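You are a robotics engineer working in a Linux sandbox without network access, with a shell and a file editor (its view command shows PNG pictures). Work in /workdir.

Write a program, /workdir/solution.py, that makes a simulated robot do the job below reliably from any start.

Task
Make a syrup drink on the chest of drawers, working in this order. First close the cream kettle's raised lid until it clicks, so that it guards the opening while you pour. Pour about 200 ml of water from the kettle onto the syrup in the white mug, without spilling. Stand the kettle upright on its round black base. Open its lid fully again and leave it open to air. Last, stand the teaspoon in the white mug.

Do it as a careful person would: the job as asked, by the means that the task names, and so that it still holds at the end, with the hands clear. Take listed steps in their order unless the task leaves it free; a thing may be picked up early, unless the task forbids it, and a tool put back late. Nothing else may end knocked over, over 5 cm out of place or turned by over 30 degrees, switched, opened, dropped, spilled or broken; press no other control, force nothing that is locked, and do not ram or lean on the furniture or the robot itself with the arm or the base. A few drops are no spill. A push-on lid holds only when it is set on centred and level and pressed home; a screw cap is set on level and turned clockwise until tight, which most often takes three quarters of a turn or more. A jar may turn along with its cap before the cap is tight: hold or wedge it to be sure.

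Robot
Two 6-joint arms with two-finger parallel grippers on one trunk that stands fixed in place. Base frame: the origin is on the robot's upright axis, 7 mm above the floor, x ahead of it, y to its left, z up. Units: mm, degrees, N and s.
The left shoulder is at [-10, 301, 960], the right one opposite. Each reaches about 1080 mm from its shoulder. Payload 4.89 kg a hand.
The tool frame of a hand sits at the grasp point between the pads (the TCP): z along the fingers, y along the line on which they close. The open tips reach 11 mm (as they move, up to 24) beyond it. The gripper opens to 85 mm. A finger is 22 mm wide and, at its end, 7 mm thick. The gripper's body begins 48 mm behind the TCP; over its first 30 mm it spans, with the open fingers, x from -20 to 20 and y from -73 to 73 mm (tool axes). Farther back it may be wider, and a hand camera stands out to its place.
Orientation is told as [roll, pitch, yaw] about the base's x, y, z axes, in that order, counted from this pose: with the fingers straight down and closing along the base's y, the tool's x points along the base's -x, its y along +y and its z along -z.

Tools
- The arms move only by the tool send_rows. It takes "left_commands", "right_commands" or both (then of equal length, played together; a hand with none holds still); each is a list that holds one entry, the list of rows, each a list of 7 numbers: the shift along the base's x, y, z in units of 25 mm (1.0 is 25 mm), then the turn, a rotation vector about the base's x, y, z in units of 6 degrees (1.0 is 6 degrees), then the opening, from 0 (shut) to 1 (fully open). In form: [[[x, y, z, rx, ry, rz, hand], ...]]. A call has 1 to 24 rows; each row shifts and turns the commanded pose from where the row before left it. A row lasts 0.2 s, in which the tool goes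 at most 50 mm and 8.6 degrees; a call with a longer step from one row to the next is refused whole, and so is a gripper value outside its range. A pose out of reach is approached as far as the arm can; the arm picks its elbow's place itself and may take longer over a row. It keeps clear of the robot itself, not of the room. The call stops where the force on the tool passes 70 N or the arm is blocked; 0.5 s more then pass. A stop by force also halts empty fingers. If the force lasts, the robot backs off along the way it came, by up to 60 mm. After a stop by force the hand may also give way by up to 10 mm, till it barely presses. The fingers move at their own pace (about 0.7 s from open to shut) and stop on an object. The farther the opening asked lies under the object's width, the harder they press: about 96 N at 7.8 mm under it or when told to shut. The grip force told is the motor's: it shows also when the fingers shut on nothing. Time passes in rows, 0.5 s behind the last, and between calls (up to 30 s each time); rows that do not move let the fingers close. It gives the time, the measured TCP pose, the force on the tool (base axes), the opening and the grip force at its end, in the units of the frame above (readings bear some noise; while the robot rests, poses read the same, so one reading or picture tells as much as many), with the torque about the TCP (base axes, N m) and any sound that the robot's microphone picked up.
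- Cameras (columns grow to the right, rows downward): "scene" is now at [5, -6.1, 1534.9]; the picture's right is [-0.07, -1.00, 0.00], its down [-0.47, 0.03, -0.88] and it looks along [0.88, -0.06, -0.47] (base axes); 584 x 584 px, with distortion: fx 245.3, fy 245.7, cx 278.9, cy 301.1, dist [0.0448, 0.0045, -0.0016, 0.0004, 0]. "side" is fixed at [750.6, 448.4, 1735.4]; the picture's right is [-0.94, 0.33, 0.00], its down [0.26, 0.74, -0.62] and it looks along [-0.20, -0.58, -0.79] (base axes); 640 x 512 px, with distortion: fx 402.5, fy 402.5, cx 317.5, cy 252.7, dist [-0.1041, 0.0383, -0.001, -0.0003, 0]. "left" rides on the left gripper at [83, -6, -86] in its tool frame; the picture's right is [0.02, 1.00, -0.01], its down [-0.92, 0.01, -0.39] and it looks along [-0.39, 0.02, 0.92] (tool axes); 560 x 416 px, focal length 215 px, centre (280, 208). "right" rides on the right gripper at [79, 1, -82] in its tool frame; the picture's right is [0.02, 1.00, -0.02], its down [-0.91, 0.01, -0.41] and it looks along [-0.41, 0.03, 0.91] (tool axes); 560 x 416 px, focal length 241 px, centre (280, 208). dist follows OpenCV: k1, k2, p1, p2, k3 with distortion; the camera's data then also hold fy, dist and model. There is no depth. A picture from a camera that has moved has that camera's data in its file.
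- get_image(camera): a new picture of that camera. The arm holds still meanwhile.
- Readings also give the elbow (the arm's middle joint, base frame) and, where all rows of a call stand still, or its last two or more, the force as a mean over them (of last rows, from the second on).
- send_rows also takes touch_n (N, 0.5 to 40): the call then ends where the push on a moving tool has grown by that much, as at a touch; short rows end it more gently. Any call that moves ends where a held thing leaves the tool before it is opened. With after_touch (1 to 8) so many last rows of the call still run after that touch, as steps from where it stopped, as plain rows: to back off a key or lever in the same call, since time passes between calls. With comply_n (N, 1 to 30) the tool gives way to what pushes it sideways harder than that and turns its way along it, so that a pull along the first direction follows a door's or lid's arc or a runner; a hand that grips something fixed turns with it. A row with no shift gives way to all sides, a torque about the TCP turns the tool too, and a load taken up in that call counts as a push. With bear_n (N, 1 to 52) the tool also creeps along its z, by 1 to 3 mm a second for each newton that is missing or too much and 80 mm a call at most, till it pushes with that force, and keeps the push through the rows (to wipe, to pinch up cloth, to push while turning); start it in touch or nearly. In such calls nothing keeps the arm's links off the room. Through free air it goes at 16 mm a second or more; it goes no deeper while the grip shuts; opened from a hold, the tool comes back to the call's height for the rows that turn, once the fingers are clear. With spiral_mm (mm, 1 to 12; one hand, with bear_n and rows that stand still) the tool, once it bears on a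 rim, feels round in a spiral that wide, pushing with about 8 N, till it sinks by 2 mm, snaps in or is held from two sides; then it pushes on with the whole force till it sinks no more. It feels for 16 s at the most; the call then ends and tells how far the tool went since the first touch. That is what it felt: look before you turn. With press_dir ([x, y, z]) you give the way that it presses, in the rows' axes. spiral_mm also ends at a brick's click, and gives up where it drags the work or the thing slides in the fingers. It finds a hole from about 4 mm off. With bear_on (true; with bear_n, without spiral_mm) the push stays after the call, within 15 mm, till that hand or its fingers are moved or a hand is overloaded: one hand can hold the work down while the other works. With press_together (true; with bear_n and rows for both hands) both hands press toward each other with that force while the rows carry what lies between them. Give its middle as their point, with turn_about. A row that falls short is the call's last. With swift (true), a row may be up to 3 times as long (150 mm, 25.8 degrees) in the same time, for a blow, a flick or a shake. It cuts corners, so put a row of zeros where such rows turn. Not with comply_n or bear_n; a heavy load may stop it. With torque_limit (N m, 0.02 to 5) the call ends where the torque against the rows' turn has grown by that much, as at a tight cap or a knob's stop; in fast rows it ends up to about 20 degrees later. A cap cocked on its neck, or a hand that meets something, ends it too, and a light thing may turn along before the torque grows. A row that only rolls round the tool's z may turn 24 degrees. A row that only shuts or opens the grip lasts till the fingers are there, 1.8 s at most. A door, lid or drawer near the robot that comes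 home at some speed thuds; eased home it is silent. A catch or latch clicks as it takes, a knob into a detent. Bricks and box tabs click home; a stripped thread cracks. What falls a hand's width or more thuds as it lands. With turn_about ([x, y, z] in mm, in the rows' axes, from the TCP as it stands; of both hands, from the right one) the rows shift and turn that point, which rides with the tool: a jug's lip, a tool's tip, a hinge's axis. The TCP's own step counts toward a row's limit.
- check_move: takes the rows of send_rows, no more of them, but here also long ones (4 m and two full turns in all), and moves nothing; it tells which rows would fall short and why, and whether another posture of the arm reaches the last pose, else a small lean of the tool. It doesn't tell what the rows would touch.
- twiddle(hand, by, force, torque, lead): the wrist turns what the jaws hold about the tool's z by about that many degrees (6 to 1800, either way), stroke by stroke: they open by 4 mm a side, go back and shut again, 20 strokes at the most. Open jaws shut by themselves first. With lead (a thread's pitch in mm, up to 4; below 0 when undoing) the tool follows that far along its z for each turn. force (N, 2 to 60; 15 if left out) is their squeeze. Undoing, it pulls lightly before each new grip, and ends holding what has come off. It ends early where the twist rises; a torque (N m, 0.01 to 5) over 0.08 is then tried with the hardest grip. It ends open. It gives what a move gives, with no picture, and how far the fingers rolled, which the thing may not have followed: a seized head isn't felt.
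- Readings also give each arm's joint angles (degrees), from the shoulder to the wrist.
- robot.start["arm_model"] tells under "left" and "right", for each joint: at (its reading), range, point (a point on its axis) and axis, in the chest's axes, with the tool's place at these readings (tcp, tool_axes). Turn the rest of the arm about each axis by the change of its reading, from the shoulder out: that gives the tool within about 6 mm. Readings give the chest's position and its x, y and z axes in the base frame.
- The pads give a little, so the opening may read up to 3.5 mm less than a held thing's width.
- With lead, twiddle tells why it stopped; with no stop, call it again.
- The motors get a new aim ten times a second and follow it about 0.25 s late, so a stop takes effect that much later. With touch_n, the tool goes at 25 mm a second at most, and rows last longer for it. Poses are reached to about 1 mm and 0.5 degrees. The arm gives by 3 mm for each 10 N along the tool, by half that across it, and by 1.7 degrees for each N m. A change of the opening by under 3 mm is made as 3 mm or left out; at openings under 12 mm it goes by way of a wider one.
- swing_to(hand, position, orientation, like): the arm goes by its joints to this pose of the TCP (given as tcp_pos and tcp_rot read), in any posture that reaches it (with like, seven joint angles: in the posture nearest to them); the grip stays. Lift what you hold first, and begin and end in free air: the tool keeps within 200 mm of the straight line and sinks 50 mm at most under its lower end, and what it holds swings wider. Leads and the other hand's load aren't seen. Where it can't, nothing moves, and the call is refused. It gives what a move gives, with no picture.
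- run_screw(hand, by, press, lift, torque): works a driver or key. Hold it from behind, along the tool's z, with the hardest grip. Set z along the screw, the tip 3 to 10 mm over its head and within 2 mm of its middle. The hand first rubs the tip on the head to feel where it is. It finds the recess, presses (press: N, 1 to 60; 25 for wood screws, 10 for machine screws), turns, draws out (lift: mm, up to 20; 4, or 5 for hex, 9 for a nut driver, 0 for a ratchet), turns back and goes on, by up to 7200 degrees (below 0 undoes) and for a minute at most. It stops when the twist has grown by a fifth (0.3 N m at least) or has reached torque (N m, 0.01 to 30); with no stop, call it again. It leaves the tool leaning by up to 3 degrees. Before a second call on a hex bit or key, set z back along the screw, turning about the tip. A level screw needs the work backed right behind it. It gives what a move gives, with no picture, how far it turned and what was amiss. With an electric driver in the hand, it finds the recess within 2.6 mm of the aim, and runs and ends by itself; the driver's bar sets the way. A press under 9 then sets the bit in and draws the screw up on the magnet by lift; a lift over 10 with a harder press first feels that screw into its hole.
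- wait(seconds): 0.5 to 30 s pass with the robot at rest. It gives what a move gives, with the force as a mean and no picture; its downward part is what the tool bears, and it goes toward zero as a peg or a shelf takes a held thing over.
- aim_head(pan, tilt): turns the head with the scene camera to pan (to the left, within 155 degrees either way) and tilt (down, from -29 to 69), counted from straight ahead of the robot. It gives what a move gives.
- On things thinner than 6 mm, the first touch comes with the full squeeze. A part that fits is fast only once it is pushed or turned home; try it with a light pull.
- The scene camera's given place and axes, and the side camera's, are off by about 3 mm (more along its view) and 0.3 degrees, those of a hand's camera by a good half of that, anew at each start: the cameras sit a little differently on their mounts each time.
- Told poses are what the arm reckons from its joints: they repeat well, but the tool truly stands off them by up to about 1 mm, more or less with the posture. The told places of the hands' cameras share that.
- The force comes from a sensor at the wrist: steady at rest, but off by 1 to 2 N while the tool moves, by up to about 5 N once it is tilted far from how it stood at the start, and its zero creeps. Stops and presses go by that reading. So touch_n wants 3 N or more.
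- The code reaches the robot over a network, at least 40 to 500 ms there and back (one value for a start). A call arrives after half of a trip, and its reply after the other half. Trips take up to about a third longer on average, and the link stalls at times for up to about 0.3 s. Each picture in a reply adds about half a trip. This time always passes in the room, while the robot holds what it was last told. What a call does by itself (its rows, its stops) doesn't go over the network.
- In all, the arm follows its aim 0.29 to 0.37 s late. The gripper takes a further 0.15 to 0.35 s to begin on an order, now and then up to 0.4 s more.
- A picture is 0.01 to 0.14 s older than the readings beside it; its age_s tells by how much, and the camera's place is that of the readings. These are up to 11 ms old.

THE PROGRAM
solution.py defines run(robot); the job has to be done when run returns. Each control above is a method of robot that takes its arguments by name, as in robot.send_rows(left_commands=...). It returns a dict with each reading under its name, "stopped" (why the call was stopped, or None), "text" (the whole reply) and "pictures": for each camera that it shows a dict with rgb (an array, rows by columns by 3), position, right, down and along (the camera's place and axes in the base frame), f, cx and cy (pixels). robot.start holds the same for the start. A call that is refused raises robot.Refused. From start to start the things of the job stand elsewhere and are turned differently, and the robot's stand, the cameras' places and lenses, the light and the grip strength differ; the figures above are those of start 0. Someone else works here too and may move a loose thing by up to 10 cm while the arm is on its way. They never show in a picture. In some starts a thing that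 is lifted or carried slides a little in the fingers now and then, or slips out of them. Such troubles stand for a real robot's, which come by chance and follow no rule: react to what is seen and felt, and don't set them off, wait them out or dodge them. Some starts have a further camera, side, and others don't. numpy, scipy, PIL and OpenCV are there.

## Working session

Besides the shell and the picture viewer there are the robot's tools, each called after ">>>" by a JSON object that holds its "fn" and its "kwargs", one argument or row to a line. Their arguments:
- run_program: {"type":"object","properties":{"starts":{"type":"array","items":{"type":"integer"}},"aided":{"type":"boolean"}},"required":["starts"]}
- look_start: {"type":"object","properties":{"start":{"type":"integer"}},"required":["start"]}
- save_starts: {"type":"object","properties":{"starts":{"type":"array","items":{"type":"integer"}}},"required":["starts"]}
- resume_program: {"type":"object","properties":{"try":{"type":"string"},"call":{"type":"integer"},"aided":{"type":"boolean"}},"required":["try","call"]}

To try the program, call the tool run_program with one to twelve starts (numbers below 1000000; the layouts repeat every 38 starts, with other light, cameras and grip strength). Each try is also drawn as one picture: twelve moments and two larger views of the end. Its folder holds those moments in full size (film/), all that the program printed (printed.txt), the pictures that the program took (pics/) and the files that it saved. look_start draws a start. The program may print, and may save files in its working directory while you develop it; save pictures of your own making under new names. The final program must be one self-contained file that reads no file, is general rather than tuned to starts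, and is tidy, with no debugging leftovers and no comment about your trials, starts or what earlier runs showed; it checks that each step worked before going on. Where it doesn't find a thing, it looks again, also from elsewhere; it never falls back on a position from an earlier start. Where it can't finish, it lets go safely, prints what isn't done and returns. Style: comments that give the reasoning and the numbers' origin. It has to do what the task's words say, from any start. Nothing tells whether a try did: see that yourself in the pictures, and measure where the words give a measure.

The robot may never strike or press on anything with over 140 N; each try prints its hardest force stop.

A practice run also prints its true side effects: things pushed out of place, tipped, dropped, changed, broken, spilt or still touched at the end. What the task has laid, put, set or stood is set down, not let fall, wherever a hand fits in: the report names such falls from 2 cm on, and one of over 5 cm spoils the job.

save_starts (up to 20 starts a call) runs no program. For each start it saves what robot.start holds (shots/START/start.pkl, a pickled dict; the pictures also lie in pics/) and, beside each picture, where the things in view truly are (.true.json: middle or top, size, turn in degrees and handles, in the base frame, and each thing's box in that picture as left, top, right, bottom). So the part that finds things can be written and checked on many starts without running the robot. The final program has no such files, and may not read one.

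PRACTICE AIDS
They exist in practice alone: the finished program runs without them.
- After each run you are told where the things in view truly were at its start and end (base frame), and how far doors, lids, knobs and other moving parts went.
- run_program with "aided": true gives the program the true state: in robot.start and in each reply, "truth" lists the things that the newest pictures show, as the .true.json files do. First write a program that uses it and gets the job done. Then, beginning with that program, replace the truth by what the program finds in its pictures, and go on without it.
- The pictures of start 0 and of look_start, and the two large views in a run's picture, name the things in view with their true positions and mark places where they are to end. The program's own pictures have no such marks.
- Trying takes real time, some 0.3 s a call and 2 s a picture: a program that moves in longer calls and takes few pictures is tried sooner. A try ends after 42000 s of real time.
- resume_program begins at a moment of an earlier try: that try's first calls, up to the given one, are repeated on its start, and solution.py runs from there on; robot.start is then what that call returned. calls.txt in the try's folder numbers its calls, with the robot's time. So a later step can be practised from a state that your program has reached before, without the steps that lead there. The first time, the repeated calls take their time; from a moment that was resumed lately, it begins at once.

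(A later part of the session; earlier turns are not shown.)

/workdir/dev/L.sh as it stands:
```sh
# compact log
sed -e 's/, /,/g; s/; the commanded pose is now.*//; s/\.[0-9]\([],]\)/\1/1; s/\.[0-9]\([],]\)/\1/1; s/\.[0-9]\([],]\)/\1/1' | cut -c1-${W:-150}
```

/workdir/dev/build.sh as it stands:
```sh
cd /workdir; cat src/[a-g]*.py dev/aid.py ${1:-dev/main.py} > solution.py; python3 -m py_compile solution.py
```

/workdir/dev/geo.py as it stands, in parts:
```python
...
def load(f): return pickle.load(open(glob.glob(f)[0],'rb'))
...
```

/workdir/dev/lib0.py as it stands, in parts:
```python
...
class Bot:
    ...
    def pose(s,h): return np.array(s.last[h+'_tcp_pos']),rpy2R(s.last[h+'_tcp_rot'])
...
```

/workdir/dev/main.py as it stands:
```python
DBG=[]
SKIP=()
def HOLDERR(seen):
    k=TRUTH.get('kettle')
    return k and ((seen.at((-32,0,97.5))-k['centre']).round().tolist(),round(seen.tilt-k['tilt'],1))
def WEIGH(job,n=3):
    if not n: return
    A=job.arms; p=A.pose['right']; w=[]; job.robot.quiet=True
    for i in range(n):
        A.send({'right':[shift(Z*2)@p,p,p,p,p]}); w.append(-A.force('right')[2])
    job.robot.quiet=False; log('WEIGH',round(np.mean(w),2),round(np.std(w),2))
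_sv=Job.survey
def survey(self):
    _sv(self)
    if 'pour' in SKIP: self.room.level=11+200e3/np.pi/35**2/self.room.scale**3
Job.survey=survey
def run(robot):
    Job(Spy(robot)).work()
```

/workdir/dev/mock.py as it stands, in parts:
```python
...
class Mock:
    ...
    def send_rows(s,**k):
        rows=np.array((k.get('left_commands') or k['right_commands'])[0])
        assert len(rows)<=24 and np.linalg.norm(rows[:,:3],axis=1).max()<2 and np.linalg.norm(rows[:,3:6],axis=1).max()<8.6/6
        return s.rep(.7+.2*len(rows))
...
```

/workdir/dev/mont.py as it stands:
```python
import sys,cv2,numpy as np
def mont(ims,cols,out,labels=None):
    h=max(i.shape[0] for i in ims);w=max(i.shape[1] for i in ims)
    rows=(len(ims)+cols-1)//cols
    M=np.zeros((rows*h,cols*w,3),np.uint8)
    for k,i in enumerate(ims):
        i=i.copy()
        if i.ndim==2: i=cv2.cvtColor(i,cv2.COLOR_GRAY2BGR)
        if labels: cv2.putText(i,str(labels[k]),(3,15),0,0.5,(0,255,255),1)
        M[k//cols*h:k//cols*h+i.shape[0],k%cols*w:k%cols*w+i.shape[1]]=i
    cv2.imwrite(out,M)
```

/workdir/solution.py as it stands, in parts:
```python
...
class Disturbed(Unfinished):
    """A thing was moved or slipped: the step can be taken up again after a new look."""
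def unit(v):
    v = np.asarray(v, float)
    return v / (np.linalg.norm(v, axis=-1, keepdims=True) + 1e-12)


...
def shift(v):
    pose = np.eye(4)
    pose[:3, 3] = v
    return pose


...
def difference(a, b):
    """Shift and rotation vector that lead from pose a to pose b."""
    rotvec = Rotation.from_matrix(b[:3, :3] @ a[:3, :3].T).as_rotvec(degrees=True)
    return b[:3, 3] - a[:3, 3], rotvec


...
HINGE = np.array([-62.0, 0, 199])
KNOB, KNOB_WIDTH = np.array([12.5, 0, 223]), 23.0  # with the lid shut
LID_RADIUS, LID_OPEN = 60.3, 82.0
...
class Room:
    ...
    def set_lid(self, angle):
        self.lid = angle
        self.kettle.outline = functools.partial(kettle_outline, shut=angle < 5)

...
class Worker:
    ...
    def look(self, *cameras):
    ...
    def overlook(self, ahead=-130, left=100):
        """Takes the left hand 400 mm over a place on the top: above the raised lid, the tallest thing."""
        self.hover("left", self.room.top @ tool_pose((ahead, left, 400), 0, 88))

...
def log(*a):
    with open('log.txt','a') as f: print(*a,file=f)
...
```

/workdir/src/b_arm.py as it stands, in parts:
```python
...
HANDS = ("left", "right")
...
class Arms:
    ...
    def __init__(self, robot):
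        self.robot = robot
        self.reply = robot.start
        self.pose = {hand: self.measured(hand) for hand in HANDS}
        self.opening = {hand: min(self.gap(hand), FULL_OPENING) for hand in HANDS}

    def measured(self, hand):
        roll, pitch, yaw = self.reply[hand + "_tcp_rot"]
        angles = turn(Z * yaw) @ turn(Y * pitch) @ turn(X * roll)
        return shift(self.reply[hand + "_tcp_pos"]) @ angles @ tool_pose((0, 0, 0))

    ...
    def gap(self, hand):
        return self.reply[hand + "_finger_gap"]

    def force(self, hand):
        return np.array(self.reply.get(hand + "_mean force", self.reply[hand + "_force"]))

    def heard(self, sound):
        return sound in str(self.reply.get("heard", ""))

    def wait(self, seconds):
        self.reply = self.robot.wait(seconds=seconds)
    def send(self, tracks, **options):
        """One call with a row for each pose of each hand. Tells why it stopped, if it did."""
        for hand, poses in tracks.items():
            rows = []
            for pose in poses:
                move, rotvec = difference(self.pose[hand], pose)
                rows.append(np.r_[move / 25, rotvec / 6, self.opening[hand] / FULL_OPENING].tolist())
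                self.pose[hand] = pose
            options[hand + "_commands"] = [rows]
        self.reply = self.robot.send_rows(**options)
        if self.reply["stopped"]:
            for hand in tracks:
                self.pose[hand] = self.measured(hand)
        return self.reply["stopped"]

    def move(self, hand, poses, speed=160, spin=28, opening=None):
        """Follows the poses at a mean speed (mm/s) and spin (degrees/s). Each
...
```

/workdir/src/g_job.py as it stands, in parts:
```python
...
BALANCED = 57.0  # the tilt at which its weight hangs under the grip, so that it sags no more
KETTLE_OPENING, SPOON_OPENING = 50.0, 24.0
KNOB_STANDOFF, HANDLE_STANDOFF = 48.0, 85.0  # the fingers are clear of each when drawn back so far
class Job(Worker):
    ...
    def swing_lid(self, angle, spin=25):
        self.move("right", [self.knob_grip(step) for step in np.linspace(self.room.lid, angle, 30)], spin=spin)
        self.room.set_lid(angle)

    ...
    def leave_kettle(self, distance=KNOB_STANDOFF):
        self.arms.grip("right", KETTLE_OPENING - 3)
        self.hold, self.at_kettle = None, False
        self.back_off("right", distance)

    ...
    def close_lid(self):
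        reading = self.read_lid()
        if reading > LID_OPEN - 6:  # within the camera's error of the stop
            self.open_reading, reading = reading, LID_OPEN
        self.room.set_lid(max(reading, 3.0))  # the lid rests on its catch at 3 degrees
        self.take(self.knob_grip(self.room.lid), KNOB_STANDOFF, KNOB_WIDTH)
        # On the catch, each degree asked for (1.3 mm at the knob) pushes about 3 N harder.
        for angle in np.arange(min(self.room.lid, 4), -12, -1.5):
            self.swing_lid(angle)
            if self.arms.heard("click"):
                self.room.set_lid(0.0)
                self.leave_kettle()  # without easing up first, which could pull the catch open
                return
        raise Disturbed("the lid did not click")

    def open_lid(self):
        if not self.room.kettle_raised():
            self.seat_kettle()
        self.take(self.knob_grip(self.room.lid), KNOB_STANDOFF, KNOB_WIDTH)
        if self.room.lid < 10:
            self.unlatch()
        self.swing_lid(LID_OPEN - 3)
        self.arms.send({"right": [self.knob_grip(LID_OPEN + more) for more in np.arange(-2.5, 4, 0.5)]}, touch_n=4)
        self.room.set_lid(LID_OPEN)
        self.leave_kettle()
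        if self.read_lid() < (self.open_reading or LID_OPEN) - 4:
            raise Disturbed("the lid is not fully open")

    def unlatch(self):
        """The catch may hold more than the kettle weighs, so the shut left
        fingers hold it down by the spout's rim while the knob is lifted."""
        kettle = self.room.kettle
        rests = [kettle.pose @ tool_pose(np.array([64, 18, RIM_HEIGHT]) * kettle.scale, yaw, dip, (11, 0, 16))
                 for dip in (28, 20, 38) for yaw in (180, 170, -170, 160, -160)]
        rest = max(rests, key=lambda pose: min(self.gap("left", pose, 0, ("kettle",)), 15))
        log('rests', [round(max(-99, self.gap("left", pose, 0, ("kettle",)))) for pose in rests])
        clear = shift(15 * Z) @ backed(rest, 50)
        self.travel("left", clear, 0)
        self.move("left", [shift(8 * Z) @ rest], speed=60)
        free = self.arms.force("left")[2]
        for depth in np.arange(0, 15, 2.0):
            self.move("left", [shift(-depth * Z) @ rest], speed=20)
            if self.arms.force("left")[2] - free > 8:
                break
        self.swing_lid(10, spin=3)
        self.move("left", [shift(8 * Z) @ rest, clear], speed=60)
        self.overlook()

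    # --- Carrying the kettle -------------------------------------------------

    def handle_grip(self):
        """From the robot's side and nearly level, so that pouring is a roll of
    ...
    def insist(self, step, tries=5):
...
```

```bash
cd /workdir && for s in 124 128; do echo "=== $s"; awk '/== close_lid/{c++} c==1' runs/014_start$s/log.txt | sh dev/L.sh | head -34; done
```

```text
=== 124
== close_lid
  #17 35.4 r [698,-286,1135] F [-1.6,2.9,2.2] g 50.5 0
lid 81.5 0.73
  #19 36.9 r [698,-286,1135] F [-1.82,2.96,2.41] g 50.5 0
take 0.92 [-1.9  0.   1]
  #23 39.8 r [736,-258,1131] F [-1.5,3.1,2.3] g 50.5 0
  #24 41.9 r [736,-258,1132] F [-1.25,3.09,4.55] g 23.5 63
  #25 46.2 r [732,-159,1092] F [-0.1,6.1,4.2] g 23.5 63
  #26 47.3 r [732,-158,1091] F [3.6,6.2,6.5] g 23.5 63
  #27 48.4 r [732,-158,1091] F [1.2,2.8,9.5] g 23.5 63
  #28 49.5 r [732,-157,1090] F [1.8,3.6,9.8] g 23.5 63
  #29 50.5 r [732,-157,1090] F [1.6,1.4,13.4] g 23.5 62
  #30 51.6 r [732,-156,1090] F [2.5,0.9,17.3] g 23.5 62
  #31 52.7 r [732,-156,1089] F [2.0,-0.9,19.6] g 23.5 63
  #32 53.8 r [732,-156,1089] F [2.8,-1.5,23.3] g 23.5 63
  #33 54.9 r [731,-155,1088] F [3.2,-4.6,26.7] g 23.5 63
  #34 56.0 r [731,-155,1088] F [3.7,-4.1,28.3] g 23.5 63
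  #35 57.1 r [731,-155,1087] F [4.4,-3.9,32.9] g 23.2 63
  #36 60.3 r [731,-155,1088] F [-0.44,2.46,2.27] g 46.8 0
  #37 62.0 r [692,-148,1099] F [-0.1,1.9,1.3] g 46.8 0
  #38 65.4 l [420,380,1280] F [1.0,-0.6,-0.4] g 85.2 0
  #39 69.1 r [400,-379,1280] F [-0.2,-0.1,0.8] g 84.8 0
  #44 77.4 l [666,93,1228] F [0.4,0.1,-0.5] g 85.2 0
  #46 81.0 r [666,-165,1228] F [-0.4,0.2,0.5] g 84.8 0
  #48 84.0 r [596,-235,1134] F [-0.1,2.2,1.9] g 84.8 0
  #50 88.8 r [698,-287,1135] F [-2.0,3.4,2.7] g 50.0 0
lid 0.0 -0.01
=== 128
== close_lid
  #17 31.5 r [743,-252,1079] F [-3.1,1.4,1.7] g 50.4 0
lid 80.5 0.97
  #19 32.7 r [743,-252,1079] F [-3.05,1.3,1.55] g 50.4 0
take 0.89 [0.7 1.2 0]
  #23 34.6 r [782,-223,1075] F [-3.0,1.1,0.6] g 50.4 0
  #24 36.6 r [782,-223,1076] F [-2.94,1.16,2.52] g 23.2 51
  #25 40.5 r [779,-128,1039] F [1.0,5.1,4.7] g 23.2 51
  #26 41.6 r [779,-127,1038] F [0.2,2.7,5.3] g 23.2 51
  #27 42.5 r [779,-127,1038] F [-0.5,3.0,7.9] g 23.2 51
  #28 43.4 r [778,-126,1037] F [0.1,3.1,11.7] g 23.2 51
  #29 44.5 r [779,-126,1037] F [-0.2,-0.5,12.5] g 23.2 50
  #30 45.4 r [779,-125,1036] F [-0.3,-0.5,15.2] g 23.2 50
  #31 46.3 r [779,-125,1036] F [0.2,-1.4,18.2] g 23.2 51
  #32 47.3 r [779,-124,1035] F [0.6,-0.9,21.7] g 22.7 51
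  #33 48.2 r [778,-124,1035] F [1.2,-1.8,24.5] g 22.7 51
  #34 49.1 r [778,-124,1034] F [2.1,-2.1,27.1] g 22.7 51
  #35 50.0 r [778,-123,1033] F [0.8,-2.3,26.6] g 22.7 51
  #36 52.4 r [778,-123,1033] F [-1.53,3.27,1.07] g 47.2 0 heard: click
  #37 54.0 r [739,-117,1046] F [-1.8,2.0,0.5] g 47.2 0
  #38 57.4 l [419,379,1280] F [0.6,-1.0,0.0] g 85.1 0
  #39 61.6 r [399,-379,1279] F [0.5,0.6,0.5] g 85.1 0
  #44 68.9 l [711,124,1183] F [0.3,-0.9,0.2] g 85.1 0
  #46 72.7 r [710,-134,1183] F [0.4,-0.2,0.4] g 85.1 0
  #48 75.2 r [640,-205,1088] F [-1.2,1.6,0.8] g 85.1 0
  #50 79.7 r [743,-251,1079] F [-3.4,1.0,1.0] g 49.9 0
lid 0.0 -0.01
```

```bash
cd /workdir && for d in runs/01[2-4]*; do echo "$(basename $d) $(grep -B1 -m1 click $d/log.txt | sed -e 's/.*F \(\[[^]]*\]\) g \([0-9.]* [0-9]*\).*/\1 \2/' | tr '\n' ' ')"; done
```

```text
012_start50 [1.8, 2.6, 5.0] 23.2 52 [2.9, 2.5, 6.4] 23.2 52 
012_start62 [-0.6, -1.4, 3.8] 23.1 72 [-2.9, -2.0, 5.8] 23.1 72 
012_start64 
012_start76 [1.1, 1.0, 5.3] 23.1 54 [0.8, 0.6, 7.1] 23.1 54 
012_start79 [-0.1, 0.9, 6.3] 23.5 38 [0.2, 1.9, 5.1] 23.5 38 
012_start80 [-0.6, -1.2, 5.0] 23.3 85 [-3.9, -1.6, 6.5] 23.3 85 
012_start92 [0.2, 5.1, 8.2] 23.3 43 [0.1, 8.5, 8.4] 23.3 44 
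012_start95 [1.8, 2.5, 8.3] 24.5 50 [1.2, 1.2, 8.2] 24.5 50 
013_start39 [1.2, 1.2, 9.0] 24.2 24 [0.5, 1.2, 10.7] 24.2 25 
013_start76 [0.3, 0.2, 5.0] 23.1 54 [0.2, 1.3, 6.5] 23.1 54 
013_start79 [-0.4, 3.2, 5.4] 23.5 39 [-0.5, 3.0, 4.3] 23.5 39 
013_start80 [-4.2, -0.7, 1.3] 23.3 85 [-3.2, -2.2, 4.7] 23.3 85 
014_start116 [-1.6, -7.0, 25.1] 22.8 88 [-0.6, -5.9, 22.8] 22.8 88 
014_start121 [0.9, 2.4, 4.6] 22.4 96 [1.2, -0.2, 5.4] 22.4 96 
014_start122 [-4.8, -2.4, 3.2] 24.4 48 [-5.0, -3.2, 3.1] 24.4 47 
014_start124 
014_start125 [2.7, -0.5, 5.3] 23.0 93 [-2.1, -1.2, 3.3] 23.0 93 
014_start127 [3.0, -0.8, 10.1] 23.7 33 [3.0, 0.1, 9.6] 23.7 33 
014_start128 [0.8, -2.3, 26.6] 22.7 51 [-1.53, 3.27, 1.07] 47.2 0 
014_start129 
014_start135 [-1.6, -3.6, -0.7] 22.9 72 [-1.6, -3.0, 0.7] 22.9 72 
014_start136 
014_start137 [2.5, 1.5, -2.0] 23.2 51 [2.2, 0.5, -0.8] 23.2 51 
014_start139 [-3.0, -1.7, -5.1] 22.7 80 [-3.6, -1.3, -2.4] 22.7 80 
```

```bash
cd /workdir && for s in 116; do echo "=== $s"; grep -n -e '==' -e click -e '^lid' runs/014_start$s/log.txt | sh dev/L.sh; awk '/== open_lid/{c++} c>=1' runs/014_start$s/log.txt | sh dev/L.sh | head -64; done
```

```text
=== 116
1:== survey
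9:== close_lid
11:lid 82.5 0.44
35:lid 0.0 -0.02
36:== close_lid
38:lid 0.0 -0.01
61:lid 0.0 -0.01
62:== close_lid
64:lid 0.0 -0.02
87:lid 0.0 -0.01
88:== close_lid
90:lid 0.0 -0.02
104:  #137 186.0 r [738,-250,1036] F [-0.6,-5.9,22.8] g 22.8 88 heard: click
107:== pour
185:== seat_kettle
202:== open_lid
221:lid 0.0 -0.02
228:lid 0.0 -0.02
229:== open_lid
248:lid 82.5 0.43
249:== stand_spoon
274:== clear_hands
== open_lid
  #252 296.1 r [698,-244,1066] F [-0.8,-0.4,-1.3] g 50.5 0
take 0.86 [-5.  -0.7 -0]
  #256 297.9 r [737,-244,1039] F [-1.1,-0.4,-1.5] g 50.5 0
  #257 299.6 r [737,-245,1039] F [-1.22,-1.04,-1.1] g 22.4 88
rests [19,18,17,18,12,20,19,21,18,17,16,19,5,19,5]
  #258 304.2 l [732,-141,1055] F [-3.9,-1.6,2.0] g 0.0 70
  #259 305.9 l [731,-186,1025] F [-4.1,-2.0,2.1] g 0.0 70
  #260 307.0 l [731,-185,1018] F [-4.9,0.8,5.4] g 0.0 77
  #261 307.9 l [731,-185,1018] F [-4.6,-0.2,8.9] g 0.0 78
  #262 308.7 l [731,-185,1018] F [-5.5,0.9,12.2] g 0.0 78
  #263 312.8 r [737,-250,1043] F [-2.8,5.3,-22.8] g 22.4 88
  #264 314.7 l [733,-141,1055] F [-4.4,-2.0,1.8] g 0.0 70
  #265 319.3 l [681,31,1192] F [-0.1,-0.1,0.5] g 84.7 0
  #266 323.1 r [734,-336,1082] F [1.4,13.7,-17.5] g 16.3 78
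  #267 323.8 r [734,-337,1083] F [-1.9,0.9,-3.5] g 0.0 66 stopped in row 1 (right hand): the force on the tool changed by as much as was asked; the 
  #268 325.6 r [735,-337,1082] F [-1.98,0.62,-3.6] g 47.5 0
  #269 327.1 r [695,-363,1087] F [-1.8,0.6,-3.7] g 47.5 0
  #270 328.7 r [695,-368,1083] F [-1.7,1.1,-3.4] g 50.5 1
lid 0.0 -0.02
  #272 332.3 l [419,379,1280] F [0.0,0.1,0.6] g 84.7 0
  #273 337.2 r [400,-379,1278] F [0.4,-0.4,-0.3] g 85.1 0
  #278 344.5 l [686,7,1184] F [-0.1,0.6,1.0] g 84.7 0
  #280 347.7 r [686,-251,1182] F [-0.2,-0.1,-0.3] g 85.1 0
  #282 350.2 r [617,-321,1088] F [-0.3,0.1,-1.0] g 85.1 0
  #284 355.1 r [682,-361,1080] F [-2.9,0.8,-3.5] g 50.5 0
lid 0.0 -0.02
== open_lid
  #286 359.4 r [703,-238,1066] F [-0.7,-0.1,-1.5] g 50.5 0
take 0.87 [-3.6  1.4  0]
  #290 361.4 r [744,-243,1041] F [-1.1,0.4,-1.4] g 50.5 0
  #291 363.1 r [744,-244,1041] F [-1.41,-0.38,-0.89] g 22.4 88
rests [17,16,14,-99,9,19,18,16,-99,13,14,16,4,-99,1]
  #292 368.1 l [751,-141,1064] F [-4.3,-1.1,1.9] g 0.0 62
  #293 369.8 l [745,-183,1031] F [-4.1,-1.4,2.7] g 0.0 62
  #294 371.1 l [745,-183,1026] F [-3.9,-2.6,5.9] g 0.0 62
  #295 372.0 l [745,-183,1026] F [-2.8,-4.2,8.8] g 0.0 62
  #296 372.9 l [745,-183,1026] F [-3.9,-2.7,12.8] g 0.0 62
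  #297 376.9 r [741,-251,1053] F [0.1,-0.6,-1.9] g 22.4 88
  #298 378.8 l [751,-141,1064] F [-4.0,-2.3,1.6] g 0.0 62
  #299 383.6 l [682,31,1194] F [0.2,-0.2,0.7] g 85.1 0
  #300 387.1 r [725,-337,1080] F [-2.8,0.8,-0.6] g 22.4 88
  #301 388.3 r [726,-337,1080] F [-2.8,-0.3,-2.8] g 22.4 88 stopped in row 3 (right hand): the force on the tool changed by as much as was asked; the 
  #302 390.0 r [726,-337,1080] F [-2.16,0.74,-2.78] g 46.7 0
  #303 391.3 r [683,-357,1083] F [-2.0,0.8,-3.3] g 46.7 0
  #304 392.9 r [682,-361,1080] F [-1.9,1.2,-3.3] g 50.2 0
lid 82.5 0.43
== stand_spoon
  #306 398.0 r [400,-380,1279] F [0.7,0.1,-0.7] g 84.7 0
  #307 399.8 l [696,181,1194] F [-0.1,-0.1,0.8] g 85.1 0
  #309 401.8 l [678,-8,1194] F [-0.5,0.7,0.6] g 85.1 0
grip [-30.4   0.   25] [0.24,0,-0.97] -1 57
  #311 409.9 l [805,301,907] F [-1.4,-0.7,0.8] g 34.6 0
  #312 410.8 l [805,301,907] F [-1.24,-0.72,1.07] g 34.6 0
spoon 0.75 [-2.3 -0.4 -0. ] [-0.  -0.  -1]
  #314 412.4 l [808,290,858] F [-1.2,-0.1,0.9] g 34.6 0
spoon 0.7 [-0.4  0.2 -0] [-0.  -0.  -0]
  #316 413.9 l [811,282,826] F [-1.6,-0.1,1.0] g 24.3 0
  #317 417.0 l [812,282,818] F [-1.2,-0.9,1.7] g 24.3 0 stopped in row 13 (left hand): the force on the tool changed by as much as was asked; the 
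  #318 417.9 l [812,282,818] F [-1.4,-0.1,1.4] g 24.3 0
  #319 419.5 l [812,282,818] F [-1.19,-0.41,1.55] g 8.0 88
  #320 421.0 l [809,287,853] F [-1.4,-0.8,0.2] g 8.0 88
  #321 426.6 l [788,102,1002] F [-0.1,0.3,0.5] g 8.0 88
  #322 430.6 l [755,-29,1000] F [0.3,-1.0,1.3] g 8.0 88
```

```bash
cd /workdir && for s in 116 129 136; do echo "=== $s"; awk '/== close_lid/{c++} c==1' runs/014_start$s/log.txt | sh dev/L.sh | sed -n '5,19p'; done; ls runs/014_start129 | head -40; python3 - <<'E'
import pickle
p=pickle.load(open('/workdir/runs/014_start129/'+sorted(f for f in __import__('os').listdir('/workdir/runs/014_start129') if f.endswith('pkl'))[-1],'rb'))
for k,v in p['truth'].items():
    if 'kettle' in k or 'lid' in k: print(v)
E
```

```text
=== 116
take 0.92 [-2.5 -0.2  0. ]
  #23 33.0 r [729,-347,1081] F [-2.0,0.6,-3.5] g 50.5 0
  #24 34.8 r [729,-346,1081] F [-2.28,0.59,-3.12] g 22.4 88
  #25 38.7 r [738,-253,1043] F [-2.6,-2.2,-4.9] g 22.4 88
  #26 39.6 r [738,-252,1042] F [-2.3,-2.3,-3.8] g 22.4 87
  #27 40.5 r [738,-251,1041] F [-0.2,-2.8,1.4] g 22.4 88
  #28 41.4 r [738,-249,1042] F [-1.3,-1.6,5.3] g 22.4 87
  #29 42.2 r [738,-248,1041] F [-1.6,-0.7,8.6] g 22.4 88
  #30 43.1 r [738,-248,1041] F [-1.3,-1.2,10.5] g 22.4 88
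  #31 44.0 r [738,-247,1041] F [-1.5,-3.1,13.9] g 22.4 88
  #32 44.9 r [738,-247,1040] F [-1.9,-4.4,17.7] g 22.4 88
  #33 45.8 r [738,-248,1040] F [-1.6,-5.7,20.5] g 22.8 88
  #34 46.7 r [738,-247,1040] F [-1.2,-7.2,23.0] g 22.4 88
  #35 47.5 r [738,-247,1039] F [-2.1,-8.4,26.9] g 22.4 88
  #36 49.7 r [738,-247,1040] F [-1.79,-1.26,-1.61] g 46.7 0 right hand out of reach,approached as far as the arm can: row 1 (row 1: the arm can't tak
=== 129
take 0.95 [-1.9 -0.8  0]
  #23 38.8 r [749,-333,1091] F [0.5,0.6,-0.8] g 50.0 0
  #24 41.3 r [749,-333,1091] F [0.48,0.67,-0.09] g 23.6 32
  #25 45.3 r [752,-236,1053] F [2.1,3.3,2.0] g 23.6 32
  #26 46.4 r [751,-235,1052] F [2.2,3.2,4.0] g 23.6 32
  #27 47.5 r [751,-235,1051] F [2.2,1.7,5.6] g 23.6 32
  #28 48.5 r [751,-235,1051] F [1.9,0.3,8.5] g 23.6 32
  #29 49.5 r [751,-234,1050] F [2.0,-0.1,12.2] g 23.6 32
  #30 50.6 r [751,-234,1050] F [2.2,-2.4,15.2] g 23.6 32
  #31 51.7 r [751,-233,1049] F [3.3,-1.7,18.9] g 23.6 32
  #32 52.8 r [751,-233,1049] F [3.7,-2.7,21.2] g 23.6 32
  #33 53.9 r [751,-232,1048] F [3.7,-5.8,23.3] g 23.2 32
  #34 55.0 r [751,-233,1046] F [2.6,-5.6,23.5] g 23.2 32
  #35 56.1 r [751,-232,1045] F [3.9,-4.3,27.6] g 23.2 32
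  #36 59.1 r [751,-233,1046] F [0.79,1.18,2.52] g 46.8 0
=== 136
take 0.9 [-2.6 -0.1 -0]
  #23 37.2 r [786,-265,1111] F [-1.5,-2.5,1.3] g 50.2 0
  #24 39.0 r [786,-265,1111] F [-1.62,-2.45,1.66] g 24.3 20
  #25 42.9 r [783,-165,1073] F [0.9,1.0,5.1] g 24.3 20
  #26 43.9 r [783,-164,1072] F [-0.3,1.1,7.9] g 24.3 20
  #27 44.9 r [783,-163,1072] F [-1.6,1.7,11.0] g 24.3 20
  #28 45.9 r [783,-163,1071] F [1.6,-0.3,14.2] g 24.3 20
  #29 46.9 r [783,-162,1071] F [2.7,-1.7,15.6] g 24.3 20
  #30 47.9 r [783,-162,1071] F [-0.4,-1.6,17.9] g 23.9 20
  #31 48.9 r [783,-161,1070] F [-0.7,-3.0,21.7] g 23.9 20
  #32 49.9 r [783,-161,1070] F [-0.4,-3.7,23.8] g 23.9 20
  #33 50.9 r [783,-161,1069] F [-0.1,-3.7,27.3] g 23.9 20
  #34 51.9 r [783,-160,1068] F [0.7,-4.2,29.6] g 23.6 20
  #35 52.9 r [783,-160,1068] F [1.4,-5.4,33.2] g 23.6 20
  #36 55.7 r [783,-160,1069] F [-1.0,-1.74,2.0] g 47.5 0
calls.txt
film
film.png
log.txt
p004_left_surve.pkl
p005_right_surve.pkl
p006_scene_surve.pkl
p008_left_surve.pkl
p010_right_surve.pkl
p012_right_surve.pkl
p014_left_surve.pkl
p016_left_surve.pkl
p018_right_close.pkl
p020_left_close.pkl
p021_right_close.pkl
p022_scene_close.pkl
p041_left_close.pkl
p042_right_close.pkl
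p043_scene_close.pkl
p045_left_close.pkl
p047_right_close.pkl
p049_right_close.pkl
p051_right_close.pkl
p053_right_close.pkl
p055_left_close.pkl
p056_right_close.pkl
p057_scene_close.pkl
p075_left_close.pkl
p076_right_close.pkl
p077_scene_close.pkl
p079_left_close.pkl
p081_right_close.pkl
p083_right_close.pkl
p085_right_close.pkl
p087_right_close.pkl
p089_left_close.pkl
p090_right_close.pkl
p091_scene_close.pkl
p109_left_close.pkl
p110_right_close.pkl
{'name': 'kettle lid', 'centre': [760.0, -250.0, 1016.0], 'handles': [[760.0, -235.0, 1040.0]], 'moves': 'turns', 'axis': [1.0, -0.02, 0.0], 'pivot': [758.0, -308.0, 1013.0], 'now': 2.9, 'shut_open': [0.0, 82.0]}
{'name': 'kettle', 'centre': [759.0, -278.0, 912.0], 'size': [219.0, 156.0, 196.0], 'yaw': -91.0, 'tilt': 0, 'foot_top_z': [814.0, 1010.0], 'handles': [[757.0, -371.0, 927.0]]}
{'name': 'kettle base', 'centre': [760.0, -247.0, 809.0], 'size': [179.0, 179.0, 23.0], 'yaw': -92.0, 'tilt': 0, 'foot_top_z': [798.0, 821.0]}
{'name': 'kettle base plug', 'centre': [1032.0, -134.0, 1018.0], 'size': [36.0, 40.0, 43.0], 'yaw': -92.0, 'tilt': 90, 'foot_top_z': [998.0, 1038.0]}
{'name': 'lid', 'centre': [932.0, -372.0, 1008.0], 'size': [32.0, 32.0, 13.0], 'yaw': -128.0, 'tilt': 0, 'foot_top_z': [1001.0, 1014.0]}
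{'name': 'kettle switch', 'centre': [662.0, -300.0, 836.0], 'handles': [[658.0, -302.0, 840.0]], 'moves': 'turns', 'axis': [0.48, -0.88, 0.0], 'pivot': [696.0, -281.0, 836.0], 'now': 0.0, 'shut_open': [0.0, 14.0]}
{'name': 'kettle base cord', 'centre': [960.0, -155.0, 842.0], 'corners': [[1030.0, -134.0, 867.0], [994.0, -124.0, 802.0], [845.0, -250.0, 808.0], [845.0, -250.0, 808.0]], 'top_z': 988.0}
```

```bash
cd /workdir && cat dev/vp.py dev/D.py; grep -m1 "out of reach" runs/014_start116/log.txt | cut -c1-300; python3 - <<'E'
exec(open('/workdir/dev/D.py').read())
import pickle,cv2,numpy as np
ims=[]
for f in ['runs/014_start129/p018_right_close.pkl','runs/014_start129/p056_right_close.pkl','runs/014_start129/p049_right_close.pkl']:
    p=pickle.load(open(f,'rb')); im=cv2.imdecode(p['rgb'],1)
    h=np.array(p['truth']['kettle lid']['handles'][0])
    loc=np.array([p['right'],p['down'],p['along']])@(h-np.array(p['position']))
    u,v=int(loc[0]/loc[2]*p['f']+p['cx']),int(loc[1]/loc[2]*p['f']+p['cy'])
    r=int(45/loc[2]*p['f'])
    im=cv2.copyMakeBorder(im,r,r,r,r,cv2.BORDER_CONSTANT)
    c=im[v:v+2*r,u:u+2*r].astype(np.float32)
    c=255*(c/255)**0.5
    ims.append(cv2.resize(c,(500,500),interpolation=cv2.INTER_CUBIC))
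cv2.imwrite('/tmp/k.png',np.hstack(ims)[...,::-1])
E
```

```text
import sys,glob,pickle,cv2,os
from mont import mont
# usage: vp.py out cols scale files...
out=sys.argv[1];cols=int(sys.argv[2]);sc=float(sys.argv[3])
ims=[];lab=[]
for f in sys.argv[4:]:
    im=pickle.load(open(f,'rb'))['rgb'] if f.endswith('pkl') else cv2.imread(f)[...,::-1]
    if im.ndim<3: im=cv2.imdecode(im,1)
    im=im[...,::-1].copy()
    g=float(os.environ.get('G',1))
    if g!=1: im=(255*(im/255.)**g).astype('uint8')
    if os.environ.get('C'):
        a=[int(x) for x in os.environ['C'].split(',')]; im=im[a[1]:a[3],a[0]:a[2]]
    ims.append(cv2.resize(im,None,fx=sc,fy=sc,interpolation=cv2.INTER_CUBIC if sc>1 else cv2.INTER_AREA)); p=f.split('/'); lab.append([x for x in p if '_start' in x][0][:16]+' '+p[-1][:-4] if '_start' in f else f)
mont(ims,cols,out,lab)
# dev loader: all src + helpers
DBG=[]
import glob,pickle,sys,os,time
sys.path.insert(0,'/workdir/dev')
from mont import mont
for _f in sorted(glob.glob('/workdir/src/*.py')): exec(compile(open(_f).read(),_f,'exec'))
exec(open('/workdir/dev/aid.py').read())
def P(f):
    p=pickle.load(open(sorted(glob.glob(f if f[0]=='/' else '/workdir/'+f))[0],'rb'))
    if p['rgb'].ndim<3: p['rgb']=cv2.imdecode(p['rgb'],1)
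    return p
R8=sorted(glob.glob('/workdir/runs/008*'))
class _R: pass
def V(f):
    p=P(f) if isinstance(f,str) else f; r=_R(); r.start=p['read']; A=Arms(r); c=p['cam']
    balls=np.vstack([A.balls(h) for h in HANDS if h!=c]); balls[:,3]=np.maximum(balls[:,3],16)
    v=View(c,p,balls,*((A.measured(c),A.gap(c)) if c in HANDS else ())); v.p=p; v.T=p['truth']; v.A=A; return v
def draw(v,things=(),pts=(),k=2,crop=None,g=.7):
    im=cv2.resize((255*(v.p['rgb'][...,::-1]/255.)**g).astype('uint8'),None,fx=k,fy=k,interpolation=cv2.INTER_CUBIC); al=[]
    for P_,col in [(t.seen_edges(v)[0],(0,255,0)) for t in things]+[(p,(0,0,255)) for p in pts]:
        for q in (v.project(np.reshape(P_,(-1,3)))+.5)*k-.5:
            if abs(q).max()<5000: cv2.circle(im,tuple(np.round(q).astype(int).tolist()),1,col,-1); al.append(q)
    if crop and al:
        c=(np.min(al,0)+np.max(al,0))/2; return cv2.getRectSubPix(im,crop,tuple(np.round(c).tolist()))
    return im
def err(t,K,s):
    d,r=difference(K,t.pose); return np.r_[d,r,100*(t.scale/s-1),100*t.match]
def calib(outline,q0,views,truth,reach=(5,4,3,3)):
    q=np.array(q0,float)
    for rc in reach:
        J=[];O=[];W=[]
        for v in views:
            K,s=truth(v.T); p,a=Thing(lambda e:outline(e,*q),K,s).seen_edges(v)
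            if not len(p): continue
            o,c=v.edges(p,a,rc); ps=[Thing(lambda e:outline(e,*(q+d)),K,s).seen_edges(v)[0] for d in np.eye(len(q))*1e-4]
            if any(len(x)!=len(p) for x in ps): continue
            J.append(np.array([((x-p)*a).sum(1)*1e4 for x in ps]).T); O.append(o); W.append((c>.08)/(1+(o/1.5)**2))
        J=np.vstack(J);O=np.concatenate(O);W=np.concatenate(W); q+=np.linalg.solve(J.T*W@J+np.eye(len(q)),J.T@(W*O))
    print(q,'mad',round(np.median(abs(O[W>0])),2),'found',round((W>0).mean(),2)); return q
def true_job(n):
    import json
    T={}
    for f in glob.glob(f'/workdir/shots/{n}/pics/*.true.json'):
        for t in json.load(open(f))['things']: T[t['name']]=t
    K,s=true_kettle(T); k=Thing(kettle_outline,K,s); top=K@turn(-90*Z)@shift(np.array([36,192,-16])*s); z=top[2,3]; room=Room(k,top,651*s)
    at=lambda n:np.r_[T[n]['centre'][:2],z]
    room.others={a:at(b) for a,b in dict(flask='vacuum flask',tin='tea tin',bottle='water bottle',tumbler='tumbler').items() if b in T}
    room.mug=Thing(mug_outline,shift(np.r_[true_mug(T)[:2],z])@turn(Z*T['mug']['yaw']),s); room.spoon=Thing(spoon_outline,shift(at('teaspoon'))@turn(Z*T['teaspoon']['yaw']),s,STEEL)
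    r=_R(); r.start=P(R8[0]+'/*scene*.pkl')['read']; j=Job(r); j.room=room; j.T=T; return j
def job_from(T):
    K,s=true_kettle(T); k=Thing(kettle_outline,K,s); top=K@turn(-90*Z)@shift(np.array([36,192,-16])*s); z=top[2,3]; room=Room(k,top,651*s)
    at=lambda n:np.r_[T[n]['centre'][:2],z]
    room.others={a:at(b) for a,b in dict(flask='vacuum flask',tin='tea tin',bottle='water bottle',tumbler='tumbler').items() if b in T}
    room.mug=Thing(mug_outline,shift(np.r_[true_mug(T)[:2],z])@turn(Z*T['mug']['yaw']),s); room.spoon=Thing(spoon_outline,shift(at('teaspoon'))@turn(Z*T['teaspoon']['yaw']),s,STEEL)
    r=_R(); r.start=P('runs/011_start76/p054*')['read']; j=Job(r); j.room=room; j.T=T; return j
  #36 49.7 r [738.9, -247.9, 1040.7] F [-1.79, -1.26, -1.61] g 46.7 0 right hand out of reach, approached as far as the arm can: row 1 (row 1: the arm can't tak[ WARN:0@0.231] global loadsave.cpp:1063 imwrite_ Unsupported depth image for selected encoder is fallbacked to CV_8U.
```

View /tmp/k.png

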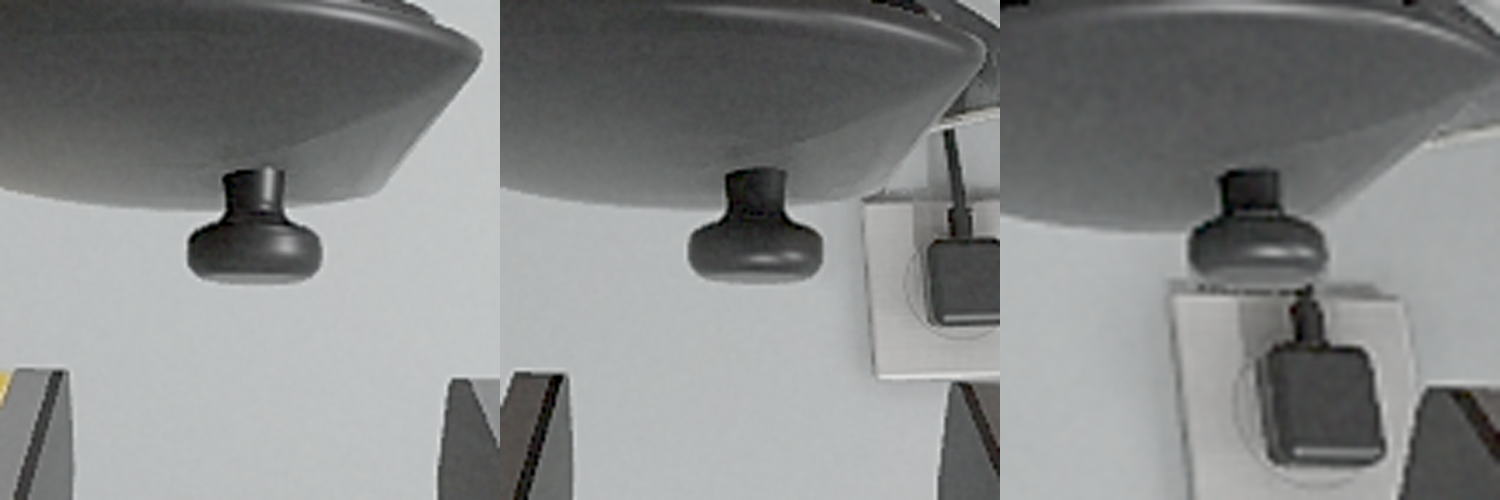

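```bash
cd /workdir && python3 - <<'E'
import re
p='src/g_job.py'; s=open(p).read()
a=s.index("        # On the catch, each degree asked for"); b=s.index("    def open_lid(self):")
s=s[:a]+'''        self.swing_lid(3)
        free = self.arms.force("right")[2]
        for _ in range(22):
            if self.arms.clicked or self.arms.force("right")[2] - free > CATCH_FORCE:
                break
            self.move("right", [shift(-2 * Z) @ self.arms.pose["right"]], speed=20)
        # Easing up any further could pull a weak catch open again.
        self.move("right", [shift(-1.5 * Z) @ self.arms.measured("right")], speed=30)
        self.room.set_lid(0.0)
        self.leave_kettle()
        if not self.arms.clicked:
            raise Disturbed("the lid did not click")

'''+s[b:]
a=s.index('''        free = self.arms.force("left")[2]
        for depth'''); b=s.index('''        self.move("left", [shift(8 * Z) @ rest, clear], speed=60)''')
s=s[:a]+'''        free, start = {hand: self.arms.force(hand)[2] for hand in HANDS}, self.arms.measured("right")
        way, most = kettle.pose[:3, :3] @ unit(np.cross(KNOB - HINGE, Y)), 0.0
        self.move("left", [rest], speed=20)
        for _ in range(40):
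            press, pull = self.arms.force("left")[2] - free["left"], free["right"] - self.arms.force("right")[2]
            risen, most = difference(start, self.arms.measured("right"))[0] @ way, max(most, pull)
            log('pull', round(pull, 1), round(press, 1), round(risen, 1), self.arms.gap("right"))
            if risen > 9 or pull > CATCH_FORCE:
                break
            missing = max(pull, 8) - press
            steps = {"left": -np.clip(missing / ARM_STIFFNESS + 1, 0, 3) * Z, "right": 2 * way * (missing < 4)}
            self.arms.send({hand: [shift(steps[hand]) @ self.arms.pose[hand]] for hand in HANDS})
        self.look("right", "left")
'''+s[b:]
s=s.replace('''        self.overlook()

    # --- Carrying''','''        self.overlook()
        if self.arms.gap("right") < KNOB_WIDTH / 2:
            raise Disturbed("the knob slipped out of the fingers")

    # --- Carrying''')
s=s.replace('''KETTLE_OPENING, SPOON''','''CATCH_FORCE = 55.0  # N: more than the 49 that a catch takes at most, less than the 70 that stop the arm
ARM_STIFFNESS = 1.7  # N per mm asked for, at the fingertips of a nearly level hand
KETTLE_OPENING, SPOON''')
open(p,'w').write(s)
p='src/b_arm.py'; s=open(p).read()
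s=s.replace('''    def heard(self, sound):
        return sound in str(self.reply.get("heard", ""))

''','')
s=s.replace('''        self.reply = self.robot.send_rows(**options)
''','''        self.reply = self.robot.send_rows(**options)
        self.clicked |= "click" in str(self.reply.get("heard", ""))
''')
s=s.replace('''FULL_OPENING) for hand in HANDS}
''','''FULL_OPENING) for hand in HANDS}
        self.clicked = False  # whether a click has been heard; it may be told a call late
''')
open(p,'w').write(s)
p='src/g_job.py'; s=open(p).read()
s=s.replace('''            self.open_reading, reading = reading, LID_OPEN
''','''            self.open_reading, reading = reading, LID_OPEN
        self.arms.clicked &= reading == 0
''')
open(p,'w').write(s)
E
sed -i "s/^SKIP=.*/SKIP=('pour','seat_kettle','stand_spoon')/" dev/main.py; cat >> dev/main.py <<'E'
Job.insist.__defaults__=(2,)
E
sh dev/build.sh; python3 -c "import ast;ast.parse(open('/workdir/solution.py').read())"
```

```text
(no output)
```

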